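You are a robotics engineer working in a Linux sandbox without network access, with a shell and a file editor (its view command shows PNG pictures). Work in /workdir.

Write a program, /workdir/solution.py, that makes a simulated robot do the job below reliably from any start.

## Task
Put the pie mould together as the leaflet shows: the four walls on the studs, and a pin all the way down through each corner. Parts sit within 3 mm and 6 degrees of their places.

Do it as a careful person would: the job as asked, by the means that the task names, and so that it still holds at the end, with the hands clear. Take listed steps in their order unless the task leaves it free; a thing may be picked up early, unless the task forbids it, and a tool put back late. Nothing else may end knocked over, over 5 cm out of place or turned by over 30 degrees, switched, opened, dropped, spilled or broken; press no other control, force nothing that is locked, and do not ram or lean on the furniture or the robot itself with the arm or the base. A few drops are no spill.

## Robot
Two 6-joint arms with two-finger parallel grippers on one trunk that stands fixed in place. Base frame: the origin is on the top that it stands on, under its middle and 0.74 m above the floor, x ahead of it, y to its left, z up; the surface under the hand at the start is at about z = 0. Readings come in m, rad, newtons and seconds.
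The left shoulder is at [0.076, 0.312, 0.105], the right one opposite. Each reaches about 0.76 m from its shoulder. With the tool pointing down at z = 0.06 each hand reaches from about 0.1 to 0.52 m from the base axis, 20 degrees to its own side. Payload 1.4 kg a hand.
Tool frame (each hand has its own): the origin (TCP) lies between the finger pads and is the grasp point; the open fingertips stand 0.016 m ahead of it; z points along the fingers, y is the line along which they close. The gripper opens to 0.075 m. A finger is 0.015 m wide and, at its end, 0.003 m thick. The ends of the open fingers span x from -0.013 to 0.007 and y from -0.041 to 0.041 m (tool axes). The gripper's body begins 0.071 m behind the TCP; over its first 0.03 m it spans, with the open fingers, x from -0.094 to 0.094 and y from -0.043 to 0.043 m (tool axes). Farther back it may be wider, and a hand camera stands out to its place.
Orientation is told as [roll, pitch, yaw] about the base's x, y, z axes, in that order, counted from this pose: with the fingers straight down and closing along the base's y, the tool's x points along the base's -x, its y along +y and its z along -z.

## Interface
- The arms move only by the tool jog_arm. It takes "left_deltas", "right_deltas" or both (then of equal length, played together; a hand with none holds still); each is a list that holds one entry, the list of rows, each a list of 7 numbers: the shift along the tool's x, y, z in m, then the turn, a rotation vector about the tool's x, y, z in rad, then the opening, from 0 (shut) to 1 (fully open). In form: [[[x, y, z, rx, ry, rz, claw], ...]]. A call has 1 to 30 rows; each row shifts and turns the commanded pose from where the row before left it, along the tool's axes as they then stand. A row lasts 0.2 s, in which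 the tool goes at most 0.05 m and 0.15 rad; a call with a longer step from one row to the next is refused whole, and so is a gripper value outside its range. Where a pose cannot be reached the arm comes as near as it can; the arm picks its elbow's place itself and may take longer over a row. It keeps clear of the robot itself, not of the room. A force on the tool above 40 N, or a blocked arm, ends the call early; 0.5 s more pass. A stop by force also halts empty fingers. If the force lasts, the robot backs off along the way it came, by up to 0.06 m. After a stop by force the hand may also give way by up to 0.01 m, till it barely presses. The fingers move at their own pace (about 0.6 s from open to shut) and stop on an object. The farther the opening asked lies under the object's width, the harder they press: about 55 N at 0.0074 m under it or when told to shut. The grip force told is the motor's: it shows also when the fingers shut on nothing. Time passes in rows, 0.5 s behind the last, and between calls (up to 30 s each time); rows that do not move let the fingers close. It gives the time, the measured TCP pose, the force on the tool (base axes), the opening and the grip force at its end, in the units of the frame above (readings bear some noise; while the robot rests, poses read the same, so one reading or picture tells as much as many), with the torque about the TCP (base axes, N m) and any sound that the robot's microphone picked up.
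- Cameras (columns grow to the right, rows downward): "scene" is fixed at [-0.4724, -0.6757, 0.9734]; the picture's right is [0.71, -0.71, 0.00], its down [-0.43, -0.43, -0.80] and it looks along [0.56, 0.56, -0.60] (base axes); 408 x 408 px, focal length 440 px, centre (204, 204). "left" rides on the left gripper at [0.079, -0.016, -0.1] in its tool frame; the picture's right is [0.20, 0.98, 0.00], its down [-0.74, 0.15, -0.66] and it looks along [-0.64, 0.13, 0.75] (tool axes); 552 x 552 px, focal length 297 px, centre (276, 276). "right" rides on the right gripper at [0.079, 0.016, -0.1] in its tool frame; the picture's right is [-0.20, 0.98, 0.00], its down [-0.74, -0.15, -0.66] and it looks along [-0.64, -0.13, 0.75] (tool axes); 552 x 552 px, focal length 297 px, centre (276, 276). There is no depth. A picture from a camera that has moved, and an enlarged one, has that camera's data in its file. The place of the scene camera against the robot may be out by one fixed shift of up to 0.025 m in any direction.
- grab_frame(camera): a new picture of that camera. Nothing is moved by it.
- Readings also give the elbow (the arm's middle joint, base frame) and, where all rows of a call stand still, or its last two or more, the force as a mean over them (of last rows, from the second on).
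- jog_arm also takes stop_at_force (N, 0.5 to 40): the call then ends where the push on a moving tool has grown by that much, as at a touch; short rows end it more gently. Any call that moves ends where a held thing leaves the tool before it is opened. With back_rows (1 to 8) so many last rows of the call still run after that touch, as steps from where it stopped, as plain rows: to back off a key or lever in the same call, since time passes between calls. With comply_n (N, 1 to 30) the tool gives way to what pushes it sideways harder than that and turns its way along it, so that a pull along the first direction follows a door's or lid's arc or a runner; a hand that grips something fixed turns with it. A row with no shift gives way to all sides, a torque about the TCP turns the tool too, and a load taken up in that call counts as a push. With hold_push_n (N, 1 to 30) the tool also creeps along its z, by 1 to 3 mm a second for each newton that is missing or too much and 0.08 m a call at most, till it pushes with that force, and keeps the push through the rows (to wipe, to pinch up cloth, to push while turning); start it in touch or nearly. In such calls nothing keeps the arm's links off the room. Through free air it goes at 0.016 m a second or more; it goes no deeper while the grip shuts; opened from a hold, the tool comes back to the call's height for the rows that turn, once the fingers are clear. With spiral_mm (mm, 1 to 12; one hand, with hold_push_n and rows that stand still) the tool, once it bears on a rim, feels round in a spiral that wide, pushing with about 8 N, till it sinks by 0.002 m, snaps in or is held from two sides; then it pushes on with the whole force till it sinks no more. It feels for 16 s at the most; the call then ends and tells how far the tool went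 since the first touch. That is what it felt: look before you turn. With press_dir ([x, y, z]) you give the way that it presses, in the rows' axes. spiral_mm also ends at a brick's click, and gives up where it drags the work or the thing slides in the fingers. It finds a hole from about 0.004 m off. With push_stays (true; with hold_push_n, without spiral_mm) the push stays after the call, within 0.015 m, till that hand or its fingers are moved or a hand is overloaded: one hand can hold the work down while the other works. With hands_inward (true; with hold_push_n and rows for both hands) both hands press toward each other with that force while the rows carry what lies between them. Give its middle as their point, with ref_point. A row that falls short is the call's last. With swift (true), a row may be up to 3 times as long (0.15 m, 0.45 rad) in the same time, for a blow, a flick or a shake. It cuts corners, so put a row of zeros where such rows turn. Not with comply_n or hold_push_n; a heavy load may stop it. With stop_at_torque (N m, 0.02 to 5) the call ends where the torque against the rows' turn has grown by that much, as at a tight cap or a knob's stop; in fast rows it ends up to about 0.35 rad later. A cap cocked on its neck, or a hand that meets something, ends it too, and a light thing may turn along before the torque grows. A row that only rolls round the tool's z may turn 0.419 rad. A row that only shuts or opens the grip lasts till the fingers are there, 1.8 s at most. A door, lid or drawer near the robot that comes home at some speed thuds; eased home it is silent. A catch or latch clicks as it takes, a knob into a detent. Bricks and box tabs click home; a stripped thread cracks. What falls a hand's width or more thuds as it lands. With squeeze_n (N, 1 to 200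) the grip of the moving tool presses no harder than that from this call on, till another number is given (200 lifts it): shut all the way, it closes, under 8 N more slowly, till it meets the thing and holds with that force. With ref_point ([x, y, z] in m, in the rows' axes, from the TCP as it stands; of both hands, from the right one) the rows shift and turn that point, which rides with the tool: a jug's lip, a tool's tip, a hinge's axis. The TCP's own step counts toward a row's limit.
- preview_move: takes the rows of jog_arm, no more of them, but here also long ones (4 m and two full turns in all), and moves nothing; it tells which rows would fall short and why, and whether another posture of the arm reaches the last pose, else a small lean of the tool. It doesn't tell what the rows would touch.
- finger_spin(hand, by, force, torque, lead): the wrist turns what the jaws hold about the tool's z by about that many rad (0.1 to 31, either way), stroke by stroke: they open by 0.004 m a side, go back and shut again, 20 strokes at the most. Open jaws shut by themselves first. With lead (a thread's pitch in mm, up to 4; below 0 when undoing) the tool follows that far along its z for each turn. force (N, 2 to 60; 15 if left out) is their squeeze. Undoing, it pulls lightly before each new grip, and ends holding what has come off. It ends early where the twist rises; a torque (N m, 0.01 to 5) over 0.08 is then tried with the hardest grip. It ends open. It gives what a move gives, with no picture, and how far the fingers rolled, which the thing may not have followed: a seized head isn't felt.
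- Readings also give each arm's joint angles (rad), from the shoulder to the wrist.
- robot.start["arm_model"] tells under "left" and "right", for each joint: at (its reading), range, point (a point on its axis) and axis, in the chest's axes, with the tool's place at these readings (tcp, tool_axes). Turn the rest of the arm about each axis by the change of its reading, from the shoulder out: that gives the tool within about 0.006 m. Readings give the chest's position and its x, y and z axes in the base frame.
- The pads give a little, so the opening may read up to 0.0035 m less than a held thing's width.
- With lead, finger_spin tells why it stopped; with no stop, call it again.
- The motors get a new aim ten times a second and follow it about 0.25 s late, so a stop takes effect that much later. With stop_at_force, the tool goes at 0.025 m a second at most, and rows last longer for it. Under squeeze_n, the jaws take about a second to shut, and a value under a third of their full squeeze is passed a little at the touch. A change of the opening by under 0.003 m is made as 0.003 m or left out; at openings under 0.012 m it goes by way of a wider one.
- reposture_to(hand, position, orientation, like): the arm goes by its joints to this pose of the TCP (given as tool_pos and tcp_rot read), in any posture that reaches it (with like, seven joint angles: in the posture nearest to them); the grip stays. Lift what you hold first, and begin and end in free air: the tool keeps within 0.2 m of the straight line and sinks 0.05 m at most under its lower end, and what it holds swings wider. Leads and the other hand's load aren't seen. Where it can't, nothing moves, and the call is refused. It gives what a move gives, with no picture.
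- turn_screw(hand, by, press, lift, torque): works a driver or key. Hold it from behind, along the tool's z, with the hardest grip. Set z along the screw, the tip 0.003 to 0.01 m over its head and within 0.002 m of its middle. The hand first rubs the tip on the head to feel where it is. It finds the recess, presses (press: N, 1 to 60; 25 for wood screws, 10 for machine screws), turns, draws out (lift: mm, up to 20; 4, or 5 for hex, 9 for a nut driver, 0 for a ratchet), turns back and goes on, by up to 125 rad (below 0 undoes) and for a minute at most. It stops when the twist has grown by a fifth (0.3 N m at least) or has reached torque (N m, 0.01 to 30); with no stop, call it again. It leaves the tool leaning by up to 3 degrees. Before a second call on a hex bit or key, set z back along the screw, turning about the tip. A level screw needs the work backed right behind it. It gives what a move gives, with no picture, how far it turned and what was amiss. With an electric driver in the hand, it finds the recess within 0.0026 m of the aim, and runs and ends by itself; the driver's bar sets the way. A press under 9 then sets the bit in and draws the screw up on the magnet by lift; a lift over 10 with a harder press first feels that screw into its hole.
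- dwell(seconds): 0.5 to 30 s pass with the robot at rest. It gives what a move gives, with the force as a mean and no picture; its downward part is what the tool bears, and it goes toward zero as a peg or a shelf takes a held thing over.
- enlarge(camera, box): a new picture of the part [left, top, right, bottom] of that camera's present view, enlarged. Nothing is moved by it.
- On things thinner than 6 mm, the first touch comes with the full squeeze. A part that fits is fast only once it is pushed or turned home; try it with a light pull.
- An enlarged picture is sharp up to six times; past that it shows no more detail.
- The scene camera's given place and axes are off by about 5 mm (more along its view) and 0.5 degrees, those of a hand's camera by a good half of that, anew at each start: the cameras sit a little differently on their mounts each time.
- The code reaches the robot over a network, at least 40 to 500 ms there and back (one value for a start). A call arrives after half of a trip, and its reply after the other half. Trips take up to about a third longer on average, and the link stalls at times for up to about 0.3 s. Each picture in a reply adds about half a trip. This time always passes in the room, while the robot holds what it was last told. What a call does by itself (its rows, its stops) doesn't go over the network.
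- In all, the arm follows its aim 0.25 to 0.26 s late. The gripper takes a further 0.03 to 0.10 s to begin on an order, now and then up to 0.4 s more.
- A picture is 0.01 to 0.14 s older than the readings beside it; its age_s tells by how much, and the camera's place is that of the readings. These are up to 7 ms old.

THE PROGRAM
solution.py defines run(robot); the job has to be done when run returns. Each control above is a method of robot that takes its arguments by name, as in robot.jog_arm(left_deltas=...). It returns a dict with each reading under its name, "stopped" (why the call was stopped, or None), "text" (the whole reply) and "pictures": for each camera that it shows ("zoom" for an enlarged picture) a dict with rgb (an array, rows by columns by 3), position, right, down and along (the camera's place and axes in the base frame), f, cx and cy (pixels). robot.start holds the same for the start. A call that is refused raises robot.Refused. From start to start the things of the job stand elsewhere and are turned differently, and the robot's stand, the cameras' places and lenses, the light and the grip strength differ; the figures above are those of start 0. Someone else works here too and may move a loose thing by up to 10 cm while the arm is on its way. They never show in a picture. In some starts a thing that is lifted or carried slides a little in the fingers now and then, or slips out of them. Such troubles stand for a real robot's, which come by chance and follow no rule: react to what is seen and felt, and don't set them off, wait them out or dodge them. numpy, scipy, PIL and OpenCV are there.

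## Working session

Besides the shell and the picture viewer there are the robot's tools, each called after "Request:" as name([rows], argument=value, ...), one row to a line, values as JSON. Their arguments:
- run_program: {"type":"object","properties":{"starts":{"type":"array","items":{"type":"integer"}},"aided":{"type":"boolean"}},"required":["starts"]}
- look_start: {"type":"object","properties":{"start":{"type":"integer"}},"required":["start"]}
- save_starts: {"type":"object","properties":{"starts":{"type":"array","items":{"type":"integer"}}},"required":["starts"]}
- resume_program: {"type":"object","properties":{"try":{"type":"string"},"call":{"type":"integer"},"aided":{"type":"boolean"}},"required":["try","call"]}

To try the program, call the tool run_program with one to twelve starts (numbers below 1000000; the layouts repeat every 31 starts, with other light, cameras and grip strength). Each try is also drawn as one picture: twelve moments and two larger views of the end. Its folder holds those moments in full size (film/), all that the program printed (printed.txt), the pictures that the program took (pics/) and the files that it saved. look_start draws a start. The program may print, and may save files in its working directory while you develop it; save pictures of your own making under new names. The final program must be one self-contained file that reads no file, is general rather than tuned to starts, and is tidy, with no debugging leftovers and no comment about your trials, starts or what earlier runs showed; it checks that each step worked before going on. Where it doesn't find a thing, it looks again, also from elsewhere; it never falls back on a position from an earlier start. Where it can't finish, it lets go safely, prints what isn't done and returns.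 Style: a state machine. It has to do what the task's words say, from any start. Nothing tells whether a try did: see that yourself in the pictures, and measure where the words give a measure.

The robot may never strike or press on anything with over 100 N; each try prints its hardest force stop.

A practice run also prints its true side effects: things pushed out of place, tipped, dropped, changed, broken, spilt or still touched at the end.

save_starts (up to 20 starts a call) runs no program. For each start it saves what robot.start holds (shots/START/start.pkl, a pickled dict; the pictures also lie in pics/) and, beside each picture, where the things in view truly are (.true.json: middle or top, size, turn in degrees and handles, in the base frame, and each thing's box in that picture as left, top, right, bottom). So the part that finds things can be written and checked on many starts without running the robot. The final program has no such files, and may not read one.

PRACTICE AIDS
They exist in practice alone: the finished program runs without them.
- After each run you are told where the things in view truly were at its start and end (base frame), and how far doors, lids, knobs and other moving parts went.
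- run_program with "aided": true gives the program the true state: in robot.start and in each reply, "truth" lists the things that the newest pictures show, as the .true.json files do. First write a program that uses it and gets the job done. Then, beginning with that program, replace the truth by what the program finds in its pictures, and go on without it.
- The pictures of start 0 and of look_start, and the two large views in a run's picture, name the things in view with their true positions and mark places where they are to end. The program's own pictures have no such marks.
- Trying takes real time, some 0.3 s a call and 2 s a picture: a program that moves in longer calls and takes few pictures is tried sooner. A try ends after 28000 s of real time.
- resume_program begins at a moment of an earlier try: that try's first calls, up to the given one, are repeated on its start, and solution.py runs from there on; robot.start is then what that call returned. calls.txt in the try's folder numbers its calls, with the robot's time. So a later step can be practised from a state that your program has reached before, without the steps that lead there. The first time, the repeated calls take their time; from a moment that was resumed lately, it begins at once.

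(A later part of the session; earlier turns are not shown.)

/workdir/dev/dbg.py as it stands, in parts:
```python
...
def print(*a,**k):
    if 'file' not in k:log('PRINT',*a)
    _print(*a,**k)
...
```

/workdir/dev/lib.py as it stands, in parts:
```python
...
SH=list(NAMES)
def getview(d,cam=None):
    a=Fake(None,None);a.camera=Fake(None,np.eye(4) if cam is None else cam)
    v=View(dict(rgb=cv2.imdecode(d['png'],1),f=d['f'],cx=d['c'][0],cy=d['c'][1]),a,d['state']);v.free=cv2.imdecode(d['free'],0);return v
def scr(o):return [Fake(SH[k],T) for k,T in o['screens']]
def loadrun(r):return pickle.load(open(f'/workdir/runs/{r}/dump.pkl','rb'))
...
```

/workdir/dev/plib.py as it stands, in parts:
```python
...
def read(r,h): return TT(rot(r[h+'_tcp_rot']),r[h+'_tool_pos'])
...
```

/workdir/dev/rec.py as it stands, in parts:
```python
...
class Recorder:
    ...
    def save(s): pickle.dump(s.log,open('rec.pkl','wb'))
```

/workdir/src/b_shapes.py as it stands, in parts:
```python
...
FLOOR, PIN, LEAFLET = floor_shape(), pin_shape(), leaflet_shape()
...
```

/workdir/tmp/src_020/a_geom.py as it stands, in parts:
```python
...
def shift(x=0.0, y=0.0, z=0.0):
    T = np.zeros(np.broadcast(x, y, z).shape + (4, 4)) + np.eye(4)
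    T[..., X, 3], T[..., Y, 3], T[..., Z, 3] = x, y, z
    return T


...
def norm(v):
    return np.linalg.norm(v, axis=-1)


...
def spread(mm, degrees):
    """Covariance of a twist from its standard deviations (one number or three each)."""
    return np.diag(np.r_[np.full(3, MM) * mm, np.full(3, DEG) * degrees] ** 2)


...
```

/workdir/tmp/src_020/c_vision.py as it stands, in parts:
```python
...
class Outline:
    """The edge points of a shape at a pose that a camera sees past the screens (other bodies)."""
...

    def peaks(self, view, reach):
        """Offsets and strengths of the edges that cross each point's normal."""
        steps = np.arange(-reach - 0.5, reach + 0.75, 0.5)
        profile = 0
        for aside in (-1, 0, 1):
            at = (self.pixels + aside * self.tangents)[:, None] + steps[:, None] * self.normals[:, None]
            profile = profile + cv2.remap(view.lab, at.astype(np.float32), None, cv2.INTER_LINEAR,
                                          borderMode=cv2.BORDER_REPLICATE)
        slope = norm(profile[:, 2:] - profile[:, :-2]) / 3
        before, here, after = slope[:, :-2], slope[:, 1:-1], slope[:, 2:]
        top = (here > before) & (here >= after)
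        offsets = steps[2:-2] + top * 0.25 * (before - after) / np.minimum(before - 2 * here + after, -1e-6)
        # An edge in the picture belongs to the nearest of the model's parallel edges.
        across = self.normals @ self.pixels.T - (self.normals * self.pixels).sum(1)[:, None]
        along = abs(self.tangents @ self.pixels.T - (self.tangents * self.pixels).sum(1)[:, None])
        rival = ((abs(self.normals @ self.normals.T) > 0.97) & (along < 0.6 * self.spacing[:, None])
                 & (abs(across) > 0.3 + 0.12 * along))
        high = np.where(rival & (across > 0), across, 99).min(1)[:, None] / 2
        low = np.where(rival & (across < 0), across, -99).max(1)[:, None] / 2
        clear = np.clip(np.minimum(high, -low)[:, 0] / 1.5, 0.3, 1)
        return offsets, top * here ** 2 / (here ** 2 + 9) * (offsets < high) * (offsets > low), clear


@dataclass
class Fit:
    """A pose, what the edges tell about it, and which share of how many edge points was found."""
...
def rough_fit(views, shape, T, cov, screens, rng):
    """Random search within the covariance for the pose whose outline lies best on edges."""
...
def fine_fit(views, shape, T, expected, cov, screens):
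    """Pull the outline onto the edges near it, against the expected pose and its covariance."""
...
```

Request:
run_program(starts=[83,88,73,74,77,78])

```text
start 83: the program ran to its end; ended at 752 s after 424 calls; force stops 0; side effects: none; picture: runs/022_start83/film.png
truly, at the start (base frame, m): mould floor middle [0.411, 0.047, 0.009], turned -4.0 degrees; long mould wall middle [0.324, 0.439, 0.043], turned -89.0 degrees; short mould wall middle [0.276, 0.191, 0.031], turned 76.0 degrees; mould pin middle [0.267, 0.404, 0.051], turned -87.0 degrees; mould pin middle [0.224, 0.452, 0.051], turned -87.0 degrees; long mould wall middle [0.457, -0.28, 0.043], turned -169.0 degrees; short mould wall middle [0.397, -0.17, 0.043], turned -81.0 degrees; mould pin middle [0.342, -0.231, 0.051], turned -87.0 degrees; mould pin middle [0.305, -0.284, 0.051], turned -87.0 degrees; dark mould parts board middle [0.38, -0.195, 0.021], turned -87.0 degrees; pale mould parts board middle [0.309, 0.37, 0.021], turned -87.0 degrees; mould leaflet middle [0.593, 0.377, 0.133], turned -91.0 degrees; press leaflet middle [0.135, -0.319, -0.179], turned 180.0 degrees
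truly, at the end (base frame, m): mould floor middle [0.411, 0.047, 0.009], turned -4.0 degrees; long mould wall middle [0.408, 0.002, 0.037], turned -4.0 degrees; short mould wall middle [0.511, 0.04, 0.037], turned 86.0 degrees; mould pin middle [0.316, 0.097, 0.053], turned 176.0 degrees; mould pin middle [0.513, 0.083, 0.053], turned 176.0 degrees; long mould wall middle [0.414, 0.092, 0.037], turned 176.0 degrees; short mould wall middle [0.311, 0.053, 0.037], turned -94.0 degrees; mould pin middle [0.507, -0.003, 0.053], turned 176.0 degrees; mould pin middle [0.31, 0.01, 0.053], turned 176.0 degrees; pale mould parts board middle [0.309, 0.37, 0.021], turned -87.0 degrees; dark mould parts board middle [0.38, -0.195, 0.021], turned -87.0 degrees; mould leaflet middle [0.593, 0.377, 0.133], turned -91.0 degrees
Setback in lower: the long wall does not go down.
Setback in line_up: the right hand does not get down.
Setback in line_up: the right hand does not get down.
The pie mould is put together.

start 88: the program ran to its end; ended at 826 s after 394 calls; force stops 0; side effects: none; picture: runs/022_start88/film.png
truly, at the start (base frame, m): mould floor middle [0.214, -0.018, 0.009], turned 4.0 degrees; long mould wall middle [0.436, 0.266, 0.043], turned 70.0 degrees; short mould wall middle [0.429, 0.129, 0.031], turned 176.0 degrees; long mould wall middle [0.413, -0.437, 0.043], turned 103.0 degrees; short mould wall middle [0.46, -0.21, 0.043], turned 52.0 degrees; mould pin middle [0.314, -0.354, 0.051], turned -90.0 degrees; mould pin middle [0.274, -0.405, 0.051], turned -90.0 degrees; dark mould parts board middle [0.354, -0.321, 0.021], turned -90.0 degrees; pale mould parts board middle [0.31, 0.275, 0.021], turned -90.0 degrees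; mould leaflet middle [0.635, 0.309, 0.133], turned -81.0 degrees
truly, at the end (base frame, m): mould floor middle [0.214, -0.018, 0.009], turned 4.0 degrees; long mould wall middle [0.217, -0.062, 0.037], turned 4.0 degrees; short mould wall middle [0.115, -0.024, 0.037], turned -85.0 degrees; mould pin middle [0.112, 0.018, 0.053], turned -56.0 degrees; mould pin middle [0.309, 0.031, 0.053], turned -176.0 degrees; long mould wall middle [0.211, 0.027, 0.037], turned -176.0 degrees; short mould wall middle [0.313, -0.011, 0.037], turned 94.0 degrees; mould pin middle [0.12, -0.066, 0.053], turned 124.0 degrees; mould pin middle [0.316, -0.054, 0.053], turned 4.0 degrees; dark mould parts board middle [0.354, -0.321, 0.021], turned -90.0 degrees; pale mould parts board middle [0.31, 0.275, 0.021], turned -90.0 degrees
Setback in fetch: the pin is not where it was.
Setback in line_up: the pin has turned in the fingers.
The pie mould is put together.

start 73: the program ran to its end; ended at 870 s after 389 calls; force stops 0; side effects: none; picture: runs/022_start73/film.png
truly, at the start (base frame, m): mould floor middle [0.344, -0.045, 0.009], turned 160.0 degrees; long mould wall middle [0.417, 0.329, 0.043], turned 90.0 degrees; short mould wall middle [0.243, 0.253, 0.043], turned -172.0 degrees; mould pin middle [0.231, 0.355, 0.051], turned -92.0 degrees; long mould wall middle [0.361, -0.367, 0.043], turned -113.0 degrees; short mould wall middle [0.252, -0.24, 0.043], turned -17.0 degrees; pale mould parts board middle [0.308, 0.265, 0.021], turned -92.0 degrees; dark mould parts board middle [0.315, -0.347, 0.021], turned -113.0 degrees; mould leaflet middle [0.626, 0.266, 0.133], turned -85.0 degrees
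truly, at the end (base frame, m): mould floor middle [0.344, -0.045, 0.009], turned 160.0 degrees; long mould wall middle [0.329, -0.087, 0.037], turned -20.0 degrees; short mould wall middle [0.25, -0.011, 0.037], turned -110.0 degrees; mould pin middle [0.267, 0.029, 0.053], turned 160.0 degrees; mould pin middle [0.237, -0.051, 0.053], turned 160.0 degrees; long mould wall middle [0.359, -0.003, 0.037], turned 160.0 degrees; short mould wall middle [0.437, -0.08, 0.037], turned 70.0 degrees; mould pin middle [0.452, -0.04, 0.053], turned 160.0 degrees; mould pin middle [0.422, -0.121, 0.053], turned -21.0 degrees; dark mould parts board middle [0.315, -0.347, 0.021], turned -113.0 degrees; pale mould parts board middle [0.308, 0.265, 0.021], turned -92.0 degrees; press leaflet middle [0.135, -0.419, -0.179], turned 180.0 degrees
Setback in fetch: stopped in row 6 (right hand): the held thing left the tool; the commanded pose is now the measured one.
Setback in recover: the long wall is not where it was.
The pie mould is put together.

start 74: the program ran to its end; ended at 553 s after 291 calls; force stops 0; side effects: none; picture: runs/022_start74/film.png
truly, at the start (base frame, m): mould floor middle [0.312, -0.123, 0.009], turned 178.0 degrees; long mould wall middle [0.331, 0.287, 0.043], turned 109.0 degrees; short mould wall middle [0.427, 0.189, 0.043], turned 110.0 degrees; mould pin middle [0.228, 0.308, 0.051], turned -88.0 degrees; long mould wall middle [0.368, -0.387, 0.043], turned -99.0 degrees; short mould wall middle [0.173, -0.428, 0.043], turned 102.0 degrees; mould pin middle [0.273, -0.405, 0.051], turned -99.0 degrees; mould pin middle [0.225, -0.448, 0.051], turned -99.0 degrees; pale mould parts board middle [0.311, 0.224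, 0.021], turned -88.0 degrees; dark mould parts board middle [0.318, -0.378, 0.021], turned -99.0 degrees; mould leaflet middle [0.619, 0.254, 0.133], turned -101.0 degrees
truly, at the end (base frame, m): mould floor middle [0.312, -0.123, 0.009], turned 178.0 degrees; long mould wall middle [0.314, -0.079, 0.037], turned 178.0 degrees; short mould wall middle [0.413, -0.127, 0.037], turned 87.0 degrees; mould pin middle [0.414, -0.083, 0.053], turned 178.0 degrees; mould pin middle [0.215, -0.078, 0.053], turned 178.0 degrees; long mould wall middle [0.31, -0.168, 0.037], turned -2.0 degrees; short mould wall middle [0.212, -0.121, 0.037], turned -92.0 degrees; mould pin middle [0.409, -0.169, 0.053], turned -4.0 degrees; mould pin middle [0.212, -0.164, 0.053], turned -2.0 degrees; dark mould parts board middle [0.318, -0.378, 0.021], turned -99.0 degrees; pale mould parts board middle [0.31, 0.224, 0.021], turned -88.0 degrees
The pie mould is put together.

start 77: the program ran to its end; ended at 630 s after 312 calls; force stops 0; side effects: none; picture: runs/022_start77/film.png
truly, at the start (base frame, m): mould floor middle [0.333, 0.06, 0.009], turned -8.0 degrees; long mould wall middle [0.27, 0.545, 0.031], turned 7.0 degrees; short mould wall middle [0.226, 0.355, 0.043], turned 100.0 degrees; mould pin middle [0.28, 0.406, 0.051], turned -93.0 degrees; mould pin middle [0.242, 0.458, 0.051], turned -93.0 degrees; long mould wall middle [0.454, -0.087, 0.043], turned -161.0 degrees; short mould wall middle [0.221, -0.098, 0.043], turned -58.0 degrees; dark mould parts board middle [0.343, -0.185, 0.021], turned -94.0 degrees; pale mould parts board middle [0.318, 0.368, 0.021], turned -93.0 degrees; mould leaflet middle [0.596, 0.363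, 0.133], turned -89.0 degrees; press leaflet middle [0.135, -0.319, -0.179], turned 180.0 degrees; gift box leaflet middle [0.034, 0.4, -0.179], turned -90.0 degrees
truly, at the end (base frame, m): mould floor middle [0.333, 0.06, 0.009], turned -8.0 degrees; long mould wall middle [0.327, 0.016, 0.037], turned -8.0 degrees; short mould wall middle [0.431, 0.046, 0.037], turned 82.0 degrees; mould pin middle [0.229, 0.032, 0.053], turned 172.0 degrees; mould pin middle [0.24, 0.117, 0.053], turned 172.0 degrees; long mould wall middle [0.338, 0.105, 0.037], turned 172.0 degrees; short mould wall middle [0.233, 0.075, 0.037], turned -98.0 degrees; mould pin middle [0.425, 0.004, 0.053], turned -8.0 degrees; mould pin middle [0.436, 0.09, 0.053], turned -8.0 degrees; pale mould parts board middle [0.318, 0.368, 0.021], turned -93.0 degrees; dark mould parts board middle [0.344, -0.185, 0.021], turned -94.0 degrees; mould leaflet middle [0.596, 0.363, 0.133], turned -89.0 degrees; press leaflet middle [0.135, -0.319, -0.179], turned 180.0 degrees
truly, parts that move: blue gift box right front ear turns from 90 (shut) to 0 (open) degrees: -0 at the start, -0 to -0 on the way, -0 at the end
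The pie mould is put together.

start 78: the program ran to its end; ended at 681 s after 337 calls; force stops 0; side effects: none; picture: runs/022_start78/film.png
truly, at the start (base frame, m): mould floor middle [0.255, 0.042, 0.009], turned -83.0 degrees; long mould wall middle [0.308, 0.448, 0.043], turned -78.0 degrees; short mould wall middle [0.408, 0.203, 0.043], turned 22.0 degrees; mould pin middle [0.251, 0.358, 0.051], turned -89.0 degrees; mould pin middle [0.209, 0.407, 0.051], turned -89.0 degrees; long mould wall middle [0.459, -0.192, 0.043], turned -63.0 degrees; short mould wall middle [0.227, -0.238, 0.043], turned 92.0 degrees; dark mould parts board middle [0.331, -0.279, 0.021], turned -86.0 degrees; pale mould parts board middle [0.292, 0.323, 0.021], turned -89.0 degrees; mould leaflet middle [0.647, 0.327, 0.133], turned -80.0 degrees; press leaflet middle [0.135, -0.369, -0.179], turned 180.0 degrees
truly, at the end (base frame, m): mould floor middle [0.255, 0.042, 0.009], turned -83.0 degrees; long mould wall middle [0.299, 0.048, 0.037], turned 97.0 degrees; short mould wall middle [0.267, -0.057, 0.037], turned 6.0 degrees; mould pin middle [0.2, 0.134, 0.053], turned 97.0 degrees; mould pin middle [0.286, 0.145, 0.053], turned 96.0 degrees; long mould wall middle [0.21, 0.037, 0.037], turned -83.0 degrees; short mould wall middle [0.242, 0.141, 0.037], turned -173.0 degrees; mould pin middle [0.223, -0.061, 0.053], turned 97.0 degrees; mould pin middle [0.309, -0.051, 0.053], turned 96.0 degrees; pale mould parts board middle [0.292, 0.323, 0.021], turned -89.0 degrees; dark mould parts board middle [0.331, -0.279, 0.021], turned -86.0 degrees; press leaflet middle [0.135, -0.369, -0.179], turned 180.0 degrees
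Setback in lower: the pin does not go down.
The pie mould is put together.
```

```bash
cd /workdir; grep -n -B16 -A32 -m1 "left the tool" runs/022_start73/log.txt | cut -c1-165
```

```text
10-  37.8    found pin8 [ 0.273 -0.365  0.052] yaw 66 tilt 0 None on parts board2
11-  37.8    found pin9 [ 0.216 -0.395  0.052] yaw 66 tilt 0 None on parts board2
12-  37.8    found pin10 [0.278 0.305 0.052] yaw 86 tilt -0 None on parts board1
13-  37.8    found pin11 [0.24  0.357 0.052] yaw 88 tilt -0 None on parts board1
14-  37.8 FETCH long4 right slot 1 cost 0.8 grip[-4.1 0.4 52.5 178.5 0.0 23.5] 0.034
15-  37.8    route r 1 [-0.21 -0.18  2.01  0.83  0.   -0.22]
16-  70.1    v14 r x1.0 long4 q0.78 n333 d[0.1 0.9 0.6 0.1 -0.3 0.2] 
17-  70.1   grasp right long4 grip[-4.1 0.4 52.5 178.5 0.0 23.5] 0.034 up
18-  70.1    route r 1 [-0.55  0.19  1.73  1.27 -0.25  1.46]
19-  75.8    v15 r x1.0 long4 q0.82 n239 d[-0.2 0.8 -0.2 -0.2 0.2 -0.3] 
20-  78.1    glide r miss [-0.7 -1.1 -1.1] 0.2deg F [ 1. -0. -0.]
21-  79.5    glide r miss [-0.2  0.5 -0.3] 0.1deg F [ 1. -1. -1.]
22-  82.0    glide r miss [-0.2 -1.   1.5] 0.3deg F [ 0. -2. -1.]
23-  83.5    glide r miss [ 0.1 -1.8  1.1] 0.2deg F [ 0. -0. -0.]
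24-  85.0    glide r miss [ 0.4 -0.9  0.6] 0.1deg F [ 0. -1.  0.]
25-  86.5    grip r 0 -> 0.0027 53.8
26:  88.5    STOP stopped in row 6 (right hand): the held thing left the tool; the commanded pose is now the measured one
27-  88.5 PRINT Setback in fetch: stopped in row 6 (right hand): the held thing left the tool; the commanded pose is now the measured one.
28-  88.5 RECOVER
29-  88.5 PRINT Setback in recover: the long wall is not where it was.
30-  88.5 RECOVER
31-  88.5 SURVEY
32-  88.5    route r 1 [-0.8  -0.5   1.85  1.45 -0.   -0.  ]
33- 128.6    found floor0 [ 0.354 -0.044  0.007] yaw 160 tilt 0 None on None
34- 128.6    found parts board1 [0.317 0.267 0.02 ] yaw -2 tilt 0 None on None
35- 128.6    found parts board2 [ 0.324 -0.349  0.02 ] yaw -23 tilt -0 None on None
36- 128.6    found leaflet3 [0.63  0.269 0.124] yaw 6 tilt 0 None on None
37- 128.6    found short5 [ 0.26  -0.24   0.043] yaw 163 tilt 0 None on None
38- 128.6    found long6 [0.426 0.332 0.043] yaw -90 tilt 0 None on None
39- 128.6    found short7 [0.25  0.257 0.043] yaw 8 tilt -0 None on None
40- 128.6    found pin8 [ 0.274 -0.365  0.052] yaw 66 tilt 0 None on parts board2
41- 128.6    found pin9 [ 0.217 -0.396  0.052] yaw 66 tilt 0 None on parts board2
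42- 128.6    found pin10 [0.279 0.304 0.052] yaw 86 tilt 0 None on parts board1
43- 128.6    found pin11 [0.241 0.356 0.052] yaw 88 tilt 0 None on parts board1
44- 128.6    found long12 [ 0.369 -0.369  0.044] yaw 67 tilt -0 None on None
45- 128.6 FETCH long12 right slot 1 cost 0.8 grip[-4.1 0.4 52.5 178.5 0.0 23.5] 0.034
46- 128.6    route r 1 [-0.46 -0.12  2.01  1.   -0.41 -0.78]
47- 158.8    v30 r x1.0 long12 q0.78 n287 d[0.5 1.2 0.6 0.3 -0.1 0.0] 
48- 158.8   grasp right long12 grip[-4.1 0.4 52.5 178.5 0.0 23.5] 0.034 up
49- 158.8    route r 1 [-0.56  0.19  1.74  1.27 -0.25  1.45]
50- 164.6    v31 r x1.0 long12 q0.83 n242 d[-0.5 -0.1 0.5 -0.4 0.3 -0.3] 
51- 167.0    glide r miss [ 0.  -0.7 -0. ] 0.1deg F [-1. -0. -0.]
52- 169.6    glide r miss [-1.3  1.3 -1.4] 0.3deg F [-4.  2. -0.]
53- 171.0    glide r miss [ 0.2 -0.  -0.6] 0.1deg F [ 1. -0.  1.]
54- 172.5    grip r 0 -> 0.0027 53.8
55- 175.0    glide r miss [-2.8 -1.6 -4.6] 1.1deg F [ 1. -1. -2.]
56- 175.0    v32 r x1.0 long12 q0.75 n103 d[1.0 0.7 1.9 -0.4 0.8 -0.1] hold[1.8 -0.8 -1.5 -0.4 -0.6 0.1]
57- 175.0 LINE_UP long12 right slot 1 cost 0.8 grip[-4.1 0.4 52.5 178.5 0.0 23.5] 0.034
58- 175.0    route r 2 [ 0.97  0.41  1.38  1.28  0.23 -1.78]
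```

```bash
cd /workdir; grep -n -B14 -A30 -m1 "not where it was" runs/022_start88/log.txt | cut -c1-165; grep -n -B26 -A8 -m1 "has turned" runs/022_start88/log.txt | cut -c1-165
```

```text
286- 415.3    glide l miss [-0.6 -0.6 -1. ] 0.3deg F [1. 0. 0.]
287- 416.5    glide l miss [-0.6 -0.4 -0.8] 0.1deg F [-0.  1. -1.]
288- 417.8    glide l miss [ 0.1  0.1 -0.1] 0.1deg F [2. 0. 2.]
289- 421.0    glide l miss [-2.7  0.3 29.4] 2.1deg F [-5. -1. 27.]
290- 422.3    grip l 0.023 -> 0.0234 0.2
291- 424.3    glide l miss [ 0.9  0.1 -0.6] 0.2deg F [-2.  1. -1.]
292- 424.3 FETCH pin10 left slot 0 cost 1.8 grip[-6.4 0.0 7.6 0.0 150.0 0.0] 0.026
293- 424.3    route r 1 [-0.8  -0.5   1.85  1.45 -0.   -0.  ]
294- 429.6    route l 1 [-0.45 -0.44  2.2   1.42 -0.64 -1.93]
295- 432.8    v80 l x1.8 pin10 q0.14 n76 UNSEEN d[8.6 -1.7 4.4 -0.7 -0.7 -0.6] 
296- 432.8    route l 2 [ 0.21 -0.4   2.1   1.28  0.34  1.21]
297- 440.5    v81 l x1.0 pin10 q0.07 n74 UNSEEN d[0.4 1.4 -0.8 0.5 0.4 -0.5] 
298- 440.5    route l 1 [-0.13  0.09  1.82  1.26 -0.04  1.31]
299- 443.9    v82 l x1.6 pin10 q0.10 n59 UNSEEN d[6.4 6.0 -2.3 2.3 0.4 -0.5] 
300: 443.9 PRINT Setback in fetch: the pin is not where it was.
301- 443.9 RECOVER
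302- 443.9 SURVEY
303- 443.9    route l 1 [ 0.8  -0.5   1.85  1.45  0.    0.  ]
304- 479.1    found floor0 [ 0.213 -0.014  0.007] yaw -176 tilt -0 None on None
305- 479.1    found parts board1 [ 0.353 -0.318  0.019] yaw 0 tilt 0 None on None
306- 479.1    found parts board2 [0.31  0.28  0.021] yaw -0 tilt 0 None on None
307- 479.1    found leaflet3 [0.627 0.311 0.127] yaw 9 tilt 0 None on None
308- 479.1    found long4 [0.21  0.031 0.037] yaw 4 tilt 0 1 on floor0
309- 479.1    found short5 [ 0.313 -0.007  0.037] yaw -86 tilt -0 0 on floor0
310- 479.1    found long6 [ 0.217 -0.058  0.037] yaw -176 tilt -0 0 on floor0
311- 479.1    found short7 [ 0.113 -0.021  0.037] yaw 94 tilt -0 1 on floor0
312- 479.1    found pin8 [ 0.315 -0.05   0.055] yaw -176 tilt -0 1 on floor0
313- 479.1    found pin9 [ 0.313 -0.353  0.051] yaw 91 tilt 0 None on parts board1
314- 479.1    found pin11 [0.23  0.366 0.053] yaw 90 tilt -0 None on parts board2
315- 479.1    found pin12 [0.292 0.359 0.018] yaw 133 tilt 88 None on None
316- 479.1 INSPECT
317- 479.1    route l 1 [-0.33  0.17  1.96  1.12  0.89 -1.49]
318- 511.5    v97 l x1.0 floor0 q0.67 n864 d[0.7 0.4 1.3 0.2 -0.2 -0.3] 
319- 511.5    sits v97 long4 True q0.69 n220 d[-0.6 -0.2 -0.6 0.0 0.7 -0.0] spin 180
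320- 511.5    sits v97 short5 True q0.69 n177 d[-0.0 -0.0 0.7 -0.2 -0.2 0.1] spin 90
321- 511.5    sits v97 long6 False q0.56 n97 d[0.3 -1.9 3.2 1.4 -2.6 -0.6] spin -0
322- 511.5    sits v97 short7 True q0.61 n145 d[1.0 -0.2 0.6 0.5 0.0 0.1] spin -90
323- 511.5    sits v97 pin8 True q0.64 n57 d[0.1 0.7 -1.4 1.0 0.0 -0.5] spin 0
324- 511.5    route l 1 [ 0.8  -0.5   1.85  1.45  0.    0.  ]
325- 516.1    route r 1 [ 0.03 -0.29  2.34  1.07 -0.87  0.34]
326- 519.9    v98 r x1.5 floor0 q0.58 n716 d[3.1 -0.3 1.2 0.1 -0.7 0.2] 
327- 519.9    sits v98 long6 True q0.67 n268 d[0.2 0.6 0.4 0.6 0.3 0.1] spin -0
328- 519.9 FETCH pin11 left slot 0 cost 3.0 grip[-6.4 0.0 7.6 0.0 150.0 0.0] 0.026
329- 519.9    route r 1 [-0.8  -0.5   1.85  1.45 -0.   -0.  ]
330- 523.9    route l 1 [ 0.99 -0.06  2.02  1.47  0.89  0.95]
397- 643.5    v113 r x1.0 long6 q0.62 n153 d[0.2 0.1 0.3 0.2 0.1 0.3] 
398- 643.5    v113 r x1.0 short7 q0.74 n191 d[0.6 -0.5 -0.1 -0.2 0.2 0.2] 
399- 643.5    v113 r x1.0 pin9 q0.87 n7 UNSEEN d[-0.3 -0.2 -0.0 -0.3 0.4 0.0] hold[-0.6 0.0 -0.9 -0.1 2.2 -0.0]
400- 645.8    glide r miss [ 1.5 -0.6  0.1] 0.5deg F [0. 1. 1.]
401- 647.2    glide r miss [1.8 0.1 0.6] 0.1deg F [-0. -0. -0.]
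402- 648.5    glide r miss [ 1.6 -0.7 -0.3] 0.3deg F [-1. -1. -3.]
403- 649.7    glide r miss [ 0.7  0.1 -0.7] 0.3deg F [ 0. -0. -1.]
404- 649.7    route l 1 [-0.31  0.16  2.21  1.32  1.37 -1.76]
405- 657.5    v114 l x3.1 floor0 q0.57 n173 d[2.1 0.8 0.6 -0.2 -0.3 -0.1] 
406- 657.5    v114 l x3.1 long6 q0.68 n44 d[0.0 -0.1 0.0 -0.1 0.0 -0.1] 
407- 657.5    v114 l x3.1 short7 q0.67 n72 d[-0.0 0.1 0.1 0.2 -0.1 0.1] 
408- 657.5    v114 l x3.1 pin9 q0.56 n54 d[-0.7 0.2 -3.1 -0.7 2.7 0.0] hold[-1.1 0.2 2.2 0.5 4.8 0.1]
409- 657.5    v115 r x1.9 floor0 q0.62 n495 d[-0.6 0.3 -0.4 -0.1 0.0 -0.1] 
410- 657.5    v115 r x1.9 long6 q0.74 n96 d[0.0 0.0 -0.0 -0.1 -0.1 -0.1] 
411- 657.5    v115 r x1.9 short7 q0.74 n201 d[0.2 -0.2 0.2 -0.1 -0.1 0.1] 
412- 657.5    v115 r x1.9 pin9 q0.54 n14 UNSEEN d[-0.1 0.1 -0.0 0.2 -0.0 0.0] hold[-1.3 0.2 2.4 0.5 4.7 0.1]
413- 661.2    glide r miss [-0.4  0.9  1. ] 0.4deg F [ 2.  0. -0.]
414- 662.4    glide r miss [-0.2 -0.1 -0.6] 0.2deg F [ 1. -1. -2.]
415- 662.4    v116 l x3.1 floor0 q0.61 n165 d[0.3 0.3 -0.2 -0.2 0.0 -0.1] 
416- 662.4    v116 l x3.1 long6 q0.61 n42 d[-0.0 0.0 -0.1 0.0 0.1 -0.1] 
417- 662.4    v116 l x3.1 short7 q0.70 n72 d[-0.1 0.0 0.1 0.1 0.0 0.0] 
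418- 662.4    v116 l x3.1 pin9 q0.52 n55 d[0.2 0.1 -0.3 0.1 0.2 0.1] hold[-1.4 0.2 2.5 0.5 4.9 0.1]
419- 662.4    v117 r x1.9 floor0 q0.66 n475 d[0.2 0.1 -0.5 -0.0 -0.2 -0.0] 
420- 662.4    v117 r x1.9 long6 q0.75 n98 d[0.0 0.0 -0.0 -0.0 -0.0 0.0] 
421- 662.4    v117 r x1.9 short7 q0.77 n191 d[0.1 -0.1 0.2 -0.1 -0.0 0.1] 
422- 662.4    v117 r x1.9 pin9 q0.58 n14 UNSEEN d[-0.0 -0.0 0.0 0.4 -0.0 0.0] hold[-1.5 0.2 2.6 0.5 4.9 0.1]
423: 662.4 PRINT Setback in line_up: the pin has turned in the fingers.
424- 662.4 RECOVER
425- 666.4    glide r miss [-0.5  0.3  0.1] 0.4deg F [ 1. -0.  1.]
426- 666.4    v118 r x1.7 pin9 q0.74 n14 UNSEEN d[-0.6 0.0 0.2 0.2 0.6 -0.0] hold[-1.5 0.0 2.6 0.0 4.9 0.0]
427- 666.4    route l 1 [-0.53  0.13  2.06  1.34  1.33 -1.76]
428- 669.4    v119 l x2.3 pin9 q0.52 n61 d[-1.0 -0.1 -1.0 0.1 -0.2 0.0] hold[-0.8 0.0 3.6 -0.0 4.7 -0.0]
429- 669.4 LINE_UP pin9 right slot 3 cost 4.1 grip[-0.2 0.0 9.6 -0.0 -165.0 -0.0] 0.026
430- 669.4    route l 1 [ 0.8  -0.5   1.85  1.45  0.    0.  ]
431- 675.0    route r 1 [ 1.11 -0.3   1.88  1.39 -0.16  2.04]
```

```bash
cd /workdir; sed -n 258,291p runs/022_start88/log.txt | cut -c1-165; echo ...; sed -n '431,$p' runs/022_start88/log.txt | grep -v "glide\|floor0\| long. q\| short. q\|route" | cut -c1-165 | head -70
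```

```text
 363.0    v71 l x2.7 floor0 q0.63 n281 d[-0.0 -0.2 0.1 -0.0 -0.0 -0.0] 
 363.0    sits v71 pin8 True q0.46 n56 d[0.5 0.5 -1.1 0.9 -0.2 2.9] spin 0
 363.0 FETCH pin10 left slot 0 cost 3.4 grip[-4.6 0.0 8.3 0.0 165.0 0.0] 0.026
 363.0    route r 1 [-0.8  -0.5   1.85  1.45 -0.   -0.  ]
 367.7    route l 1 [ 0.26  0.04  1.83  1.38 -0.07 -1.36]
 371.6    v72 l x1.6 parts board2 q0.59 n85 d[-1.3 0.2 -0.3 0.1 -0.1 0.1] 
 371.6    v72 l x1.6 pin10 q0.46 n65 d[2.1 0.3 0.1 1.3 -0.1 4.0] 
 371.6   grasp left pin10 grip[-4.6 0.0 8.3 0.0 165.0 0.0] 0.026 up
 371.6    route l 2 [-0.02 -0.16  1.92  1.47 -0.23 -1.55]
 374.8    v73 l x1.0 pin10 q0.52 n48 d[0.5 -0.3 0.3 -0.2 -0.0 -0.4] 
 376.8    glide l miss [-0.9 -0.8 -0.6] 0.5deg F [ 0. -1.  1.]
 379.0    glide l miss [-0.5 -0.6  0.4] 0.2deg F [ 1. -1.  0.]
 380.3    grip l 0 -> 0.0031 54.2
 385.0    glide l miss [ 0.1 -0.1 -0.5] 0.2deg F [ 3. -0.  0.]
 387.0    glide l miss [-0.7  0.  -0. ] 0.3deg F [-1. -0.  1.]
 387.0    v74 l x1.6 pin10 q0.24 n34 UNSEEN d[-0.1 0.1 0.4 0.2 0.3 -0.0] hold[-0.0 0.0 0.0 0.0 -0.0 0.0]
 387.0    route r 2 [1.33 0.36 1.24 0.64 0.06 1.42]
 393.9    v75 r x3.1 pin10 q0.38 n42 UNSEEN d[-1.1 0.1 0.1 0.0 0.8 -0.0] hold[-0.0 0.0 0.0 0.0 -0.0 0.0]
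 393.9    route r 2 [ 1.12  0.31  1.79  0.2  -0.14  1.53]
 397.8    v76 r x1.0 pin10 q0.42 n43 UNSEEN d[-1.5 -1.1 1.3 -0.1 1.1 -0.1] hold[-0.0 0.0 0.0 0.0 -0.0 0.0]
 397.8    route r 1 [ 1.11 -0.01  1.68  0.46 -0.21  1.13]
 401.0    v77 r x3.4 pin10 q0.30 n39 UNSEEN d[-2.1 -1.0 0.1 -0.1 0.8 -0.1] hold[-0.0 0.0 0.0 0.0 -0.0 0.0]
 401.0 SET_ASIDE pin10 left slot 0 cost 5.0 grip[-4.6 0.0 8.3 0.0 165.0 0.0] 0.026
 401.0    route l 1 [ 0.04 -0.25  1.84  1.36 -0.09 -0.42]
 405.5    route r 1 [ 0.88  0.54  1.56  0.08 -0.79  1.94]
 408.6    v78 r x2.1 pin10 q0.32 n35 UNSEEN d[0.2 0.5 3.7 0.1 0.9 0.1] hold[-0.0 0.0 0.0 0.0 -0.0 0.0]
 408.6    route r 1 [ 0.49  0.82  1.14  1.06 -1.48  1.87]
 412.7    v79 r x1.0 pin10 q0.49 n34 d[-3.1 0.3 0.6 0.0 5.3 0.0] hold[1.6 0.0 -1.0 0.0 4.9 -0.0]
 415.3    glide l miss [-0.6 -0.6 -1. ] 0.3deg F [1. 0. 0.]
 416.5    glide l miss [-0.6 -0.4 -0.8] 0.1deg F [-0.  1. -1.]
 417.8    glide l miss [ 0.1  0.1 -0.1] 0.1deg F [2. 0. 2.]
 421.0    glide l miss [-2.7  0.3 29.4] 2.1deg F [-5. -1. 27.]
 422.3    grip l 0.023 -> 0.0234 0.2
 424.3    glide l miss [ 0.9  0.1 -0.6] 0.2deg F [-2.  1. -1.]
...
 676.0    v120 r x1.0 pin9 q0.88 n13 UNSEEN d[0.2 -0.1 0.1 0.2 -0.0 -0.0] hold[-1.0 0.0 3.8 -0.0 4.7 -0.0]
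 687.0    v121 l x3.0 pin9 q0.61 n56 d[0.3 0.1 1.2 0.0 0.1 -0.1] hold[-1.1 0.1 2.9 -0.1 4.7 0.0]
 687.0    v122 r x1.9 pin9 q0.72 n15 d[-0.0 -0.1 -0.0 0.1 0.0 -0.0] hold[-1.1 -0.0 3.0 -0.1 4.7 -0.0]
 691.5    v123 l x2.9 pin9 q0.61 n55 d[0.3 0.1 0.3 -0.0 -0.0 0.0] hold[-1.3 0.0 2.8 -0.1 4.7 -0.0]
 691.5    v124 r x1.9 pin9 q0.67 n13 UNSEEN d[-0.1 -0.1 -0.1 0.1 0.0 -0.0] hold[-1.3 0.0 2.8 -0.1 4.7 -0.0]
 691.5 LOWER
 696.1    v125 l x3.1 pin9 q0.56 n48 d[-0.1 0.1 -0.3 0.0 0.1 0.0] hold[-1.3 0.0 3.0 -0.1 4.7 -0.0]
 696.1    v126 r x1.9 pin9 q0.60 n11 UNSEEN d[0.1 -0.1 0.0 0.2 -0.0 -0.0] hold[-1.1 0.0 3.1 -0.1 4.8 -0.0]
 703.2    grip r 0.02 -> 0.0203 0.0
 705.4 CHECK
 705.4    sits v127 pin9 True q0.51 n53 d[-0.2 -0.1 -1.0 0.2 -0.4 -4.4] spin 120
 705.4 FETCH pin12 left slot 2 cost 13.7 grip[0.0 17.0 -27.0 69.3 69.3 -69.3] 0.03
 716.6    v128 l x1.5 pin12 q0.54 n91 d[0.8 -4.4 2.3 2.6 -1.3 0.5] 
 716.6   grasp left pin12 grip[0.0 17.0 -27.0 69.3 69.3 -69.3] 0.03 gnd
 721.4    v129 l x1.0 pin12 q0.62 n88 d[0.5 -1.8 0.4 -0.8 0.7 0.2] 
 728.1    grip l 0 -> 0.0031 53.9
 730.5    v130 l x1.5 pin12 q0.53 n33 d[3.4 -11.4 -5.3 3.8 1.0 4.6] hold[3.8 1.1 8.8 -5.6 4.9 -1.1]
 730.5 HAND_OVER pin12 left slot 2 cost 13.8 grip[0.0 17.0 -27.0 69.3 69.3 -69.3] 0.03
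 740.2    v131 l x1.0 pin12 q0.56 n32 d[0.3 -1.5 1.0 0.3 0.5 2.4] hold[3.1 0.8 9.4 -7.0 5.4 -1.5]
 744.5    v132 r x1.9 pin12 q0.64 n41 d[0.5 20.1 -2.1 -7.0 1.3 -3.8] hold[5.4 -0.4 -7.5 -3.0 -1.8 -2.5]
 744.5   grasp right pin12 grip[-7.8 0.0 6.5 0.0 135.0 0.0] 0.026 up
 746.5    v133 r x1.0 pin12 q0.56 n48 d[-0.5 -1.8 3.4 0.7 -0.5 -0.4] hold[2.6 -0.5 -6.7 -3.3 -1.1 -2.3]
 757.1    grip r 0 -> 0.0031 54.0
 758.3    grip l 0.019 -> 0.0191 0.0
 765.1    v134 r x1.5 pin12 q0.62 n60 d[-2.6 0.1 -1.6 0.7 -0.1 0.2] hold[3.7 -0.1 4.8 -0.5 0.0 0.3]
 765.1 LINE_UP pin12 right slot 2 cost 13.8 grip[-7.8 0.0 6.5 0.0 135.0 0.0] 0.026
 773.6    v135 r x1.0 pin12 q0.75 n59 d[-0.6 -0.0 0.2 0.1 -0.1 0.1] hold[3.9 -0.1 4.5 -0.6 -0.1 0.3]
 786.7    v136 l x2.0 pin12 q0.46 n76 d[-0.1 -0.1 -0.1 -0.1 -1.0 -0.0] hold[4.1 -0.1 4.5 -0.5 -1.1 0.2]
 786.7    v137 r x1.5 pin12 q0.72 n60 d[-0.1 -0.1 0.3 -0.1 0.0 -0.0] hold[4.4 -0.1 4.2 -0.4 -0.9 0.2]
 786.7 LOWER
 792.5    v138 l x2.2 pin12 q0.40 n62 UNSEEN d[0.3 0.2 0.2 -0.0 0.3 0.0] hold[4.4 -0.1 4.1 -0.4 -0.9 0.2]
 792.5    v139 r x1.5 pin12 q0.68 n52 d[0.0 -0.1 0.2 0.1 0.0 -0.0] hold[4.2 -0.2 4.3 -0.4 -1.0 0.3]
 801.0    grip r 0.02 -> 0.0199 0.0
 803.4 CHECK
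 803.4    sits v140 pin12 False q0.40 n57 d[0.9 0.7 -1.0 1.3 -0.2 -1.9] spin -60
 813.4    sits v141 pin12 True q0.55 n56 d[0.3 -0.4 -0.8 -0.4 -0.1 4.7] spin -60
 813.4 INSPECT
 819.9    sits v142 long4 True q0.57 n167 d[-0.2 0.0 -0.5 -0.1 0.7 -0.5] spin 180
 819.9    sits v142 short5 True q0.64 n152 d[-0.2 -0.7 0.1 -0.8 0.0 0.1] spin 90
 819.9    sits v142 long6 True q0.74 n72 d[-0.7 -1.3 1.1 -0.7 0.8 0.6] spin 0
 819.9    sits v142 short7 True q0.60 n144 d[0.5 -0.6 1.5 0.1 -0.5 0.4] spin -90
 819.9    sits v142 pin8 True q0.72 n56 d[-0.7 -0.0 -0.4 0.6 0.2 -3.7] spin 0
 819.9    sits v142 pin9 True q0.71 n55 d[0.1 -0.5 -1.1 -0.9 0.0 -2.0] spin 120
 819.9    sits v142 pin11 True q0.61 n44 d[-0.0 -0.5 -0.6 -0.4 -0.1 -2.6] spin 180
 819.9    sits v142 pin12 True q0.53 n58 d[0.9 0.5 0.0 1.1 -0.2 3.7] spin -60
 819.9 FINISH
 825.7 PRINT The pie mould is put together.
 825.7 cpu 236.49153127
```

```bash
cd /workdir; cat dev/ov.py; python dev/ov.py 3 022.88:74,75,76,77,78,79 && echo ok
```

```text
exec(open('/workdir/dev/lib.py').read())
# ov.py cols run:view[r|p] ...
ims=[];lab=[];D={}
for a in sys.argv[2:]:
    r,vs=a.split(':');D=loadrun(r.replace('.','_start'))
    for x in vs.split(','):ims.append(overlay(D[int(x.rstrip('rp'))],1,'prior' if 'p' in x else 'pose','r' not in x));lab.append(r+':'+x)
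mont(ims,int(sys.argv[1]),'/workdir/tmp/a.png',lab)
ok
```

View /workdir/tmp/a.png

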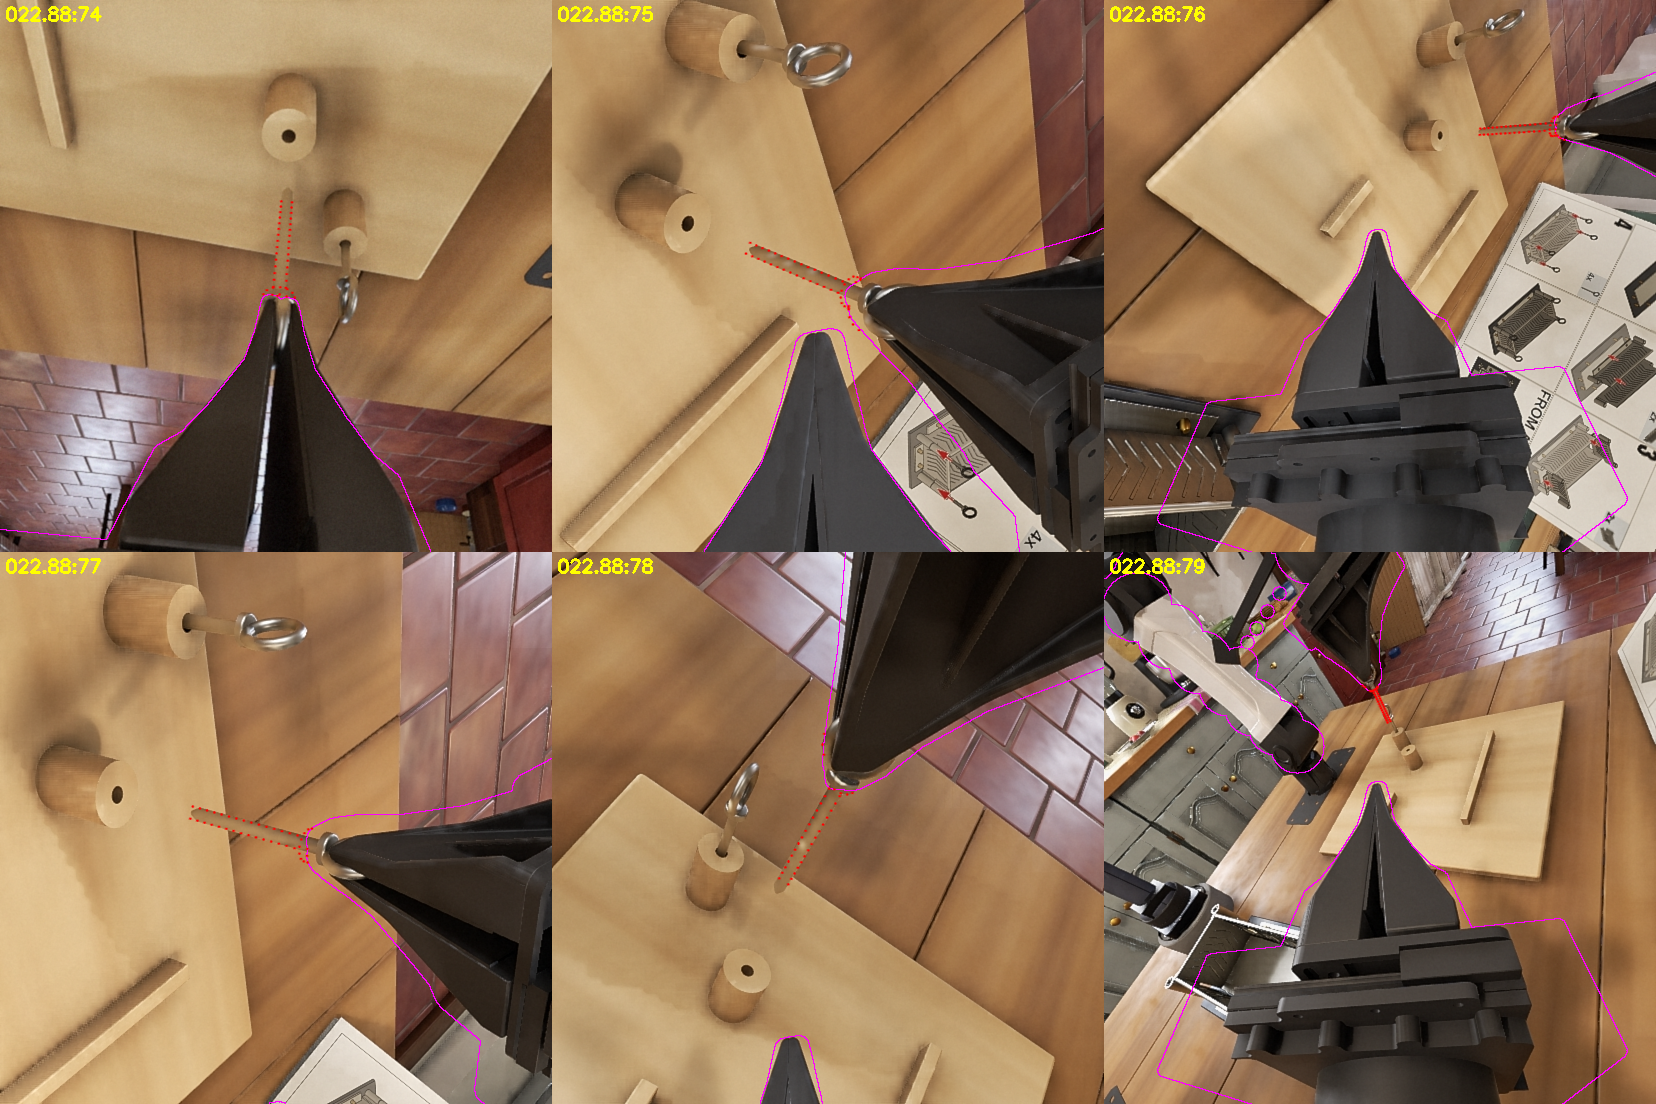

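```bash
cd /workdir; cat > tmp/q2.py <<'EOF'
exec(open('/workdir/dev/lib.py').read())
import inspect,re
src=open('/workdir/src/c_vision.py').read();body=src[src.index('    def peaks'):src.index('@dataclass\nclass Fit')]
import textwrap
def variant(c,wide,adapt):
    b=textwrap.dedent(body)
    if wide:b=b.replace('for aside in (-1, 0, 1):','for aside in np.outer((-.4,-.2,0,.2,.4),np.maximum(self.spacing,2.5))[...,None]:').replace(') / 3\n',') / 5\n')
    b=b.replace('here ** 2 + 9','here ** 2 + %s'%(('np.clip(%g*np.percentile(slope,25,axis=1,keepdims=True)**2,%g,9)'%(adapt,c)) if adapt else c))
    d={};exec(b,globals(),d);return d['peaks']
V={'9':(9,0,0),'4':(4,0,0),'2':(2,0,0),'4w':(4,1,0),'2w':(2,1,0),'a2w':(2,1,16),'a1w':(1,1,25)}
V={k:variant(*v) for k,v in V.items()};rng=np.random.default_rng(0);R=[]
for r in sys.argv[1:]:
    D=loadrun(r)
    for i,d in enumerate(D):
        for o in d['obs']:
            if SH[o['shape']] is not PIN or o['cov'] is None or o['n']<20 or (r=='022_start88' and 79<i<97):continue
            v=getview(d,o['cam']);S=scr(o);cov=2*o['cov']+spread(.4,.3)+spread(1.5,1.5)
            a=rng.uniform(0,6.3);T0=o['pose'];ray=T0[:3,3]-o['cam'][:3,3];side=np.cross(ray,T0[:3,2]);side*=rng.choice([-1,1])*rng.uniform(.022,.04)/norm(side)
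            T1=shift(*side)@T0;row=[]
            for T in (T0,T1):
                Tr=rough_fit([v],PIN,T,cov,S,rng)
                for k in V:
                    Outline.peaks=V[k];f=fine_fit([v],PIN,Tr if T is T1 else T0,T,cov,S);row.append(f.quality if f.count>15 else np.nan)
            R.append(row+[o['held']])
R=np.array(R);n=len(V);np.save('/workdir/tmp/q2.npy',R);print(len(R))
for held in (0,1):
  for j,k in enumerate(V):
    t,f=R[R[:,-1]==held,j],R[R[:,-1]==held,n+j];t,f=t[t==t],f[f==f];th=np.percentile(f,95)
    print(held,'%4s'%k,'true',np.percentile(t,[1,5,25,50]).round(2),'null',np.percentile(f,[50,75,90,95,99]).round(2),'miss@5%%: %.3f'%(t<th).mean(),'miss@15%%: %.3f'%(t<np.percentile(f,85)).mean(),len(t))
EOF
time python tmp/q2.py 022_start{83,88,73,74,77,78} 021_start{81,63,68,69} 020_start49 018_start{41,44,45}
```

```text
571
0    9 true [0.45 0.5  0.56 0.61] null [0.04 0.09 0.14 0.18 0.26] miss@5%: 0.000 miss@15%: 0.000 119
0    4 true [0.49 0.55 0.61 0.65] null [0.09 0.14 0.2  0.23 0.32] miss@5%: 0.000 miss@15%: 0.000 119
0    2 true [0.51 0.58 0.63 0.67] null [0.13 0.19 0.24 0.28 0.35] miss@5%: 0.000 miss@15%: 0.000 119
0   4w true [0.51 0.53 0.6  0.65] null [0.07 0.12 0.18 0.22 0.31] miss@5%: 0.000 miss@15%: 0.000 119
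0   2w true [0.52 0.56 0.63 0.67] null [0.11 0.17 0.22 0.28 0.37] miss@5%: 0.000 miss@15%: 0.000 119
0  a2w true [0.44 0.48 0.55 0.6 ] null [0.09 0.12 0.17 0.21 0.27] miss@5%: 0.000 miss@15%: 0.000 119
0  a1w true [0.44 0.47 0.55 0.61] null [0.09 0.12 0.17 0.21 0.26] miss@5%: 0.000 miss@15%: 0.000 119
1    9 true [0.31 0.4  0.52 0.58] null [0.11 0.18 0.23 0.27 0.33] miss@5%: 0.009 miss@15%: 0.000 452
1    4 true [0.36 0.47 0.57 0.63] null [0.15 0.22 0.28 0.31 0.37] miss@5%: 0.000 miss@15%: 0.000 452
1    2 true [0.43 0.5  0.61 0.66] null [0.19 0.27 0.33 0.36 0.43] miss@5%: 0.002 miss@15%: 0.000 452
1   4w true [0.36 0.46 0.57 0.63] null [0.13 0.2  0.26 0.3  0.37] miss@5%: 0.000 miss@15%: 0.000 452
1   2w true [0.42 0.52 0.61 0.66] null [0.17 0.24 0.31 0.34 0.42] miss@5%: 0.000 miss@15%: 0.000 452
1  a2w true [0.32 0.41 0.51 0.58] null [0.13 0.19 0.24 0.27 0.32] miss@5%: 0.000 miss@15%: 0.000 452
1  a1w true [0.31 0.4  0.51 0.58] null [0.13 0.19 0.24 0.27 0.32] miss@5%: 0.004 miss@15%: 0.000 452
real	3m58.992s
user	6m0.361s
sys	0m4.341s
```

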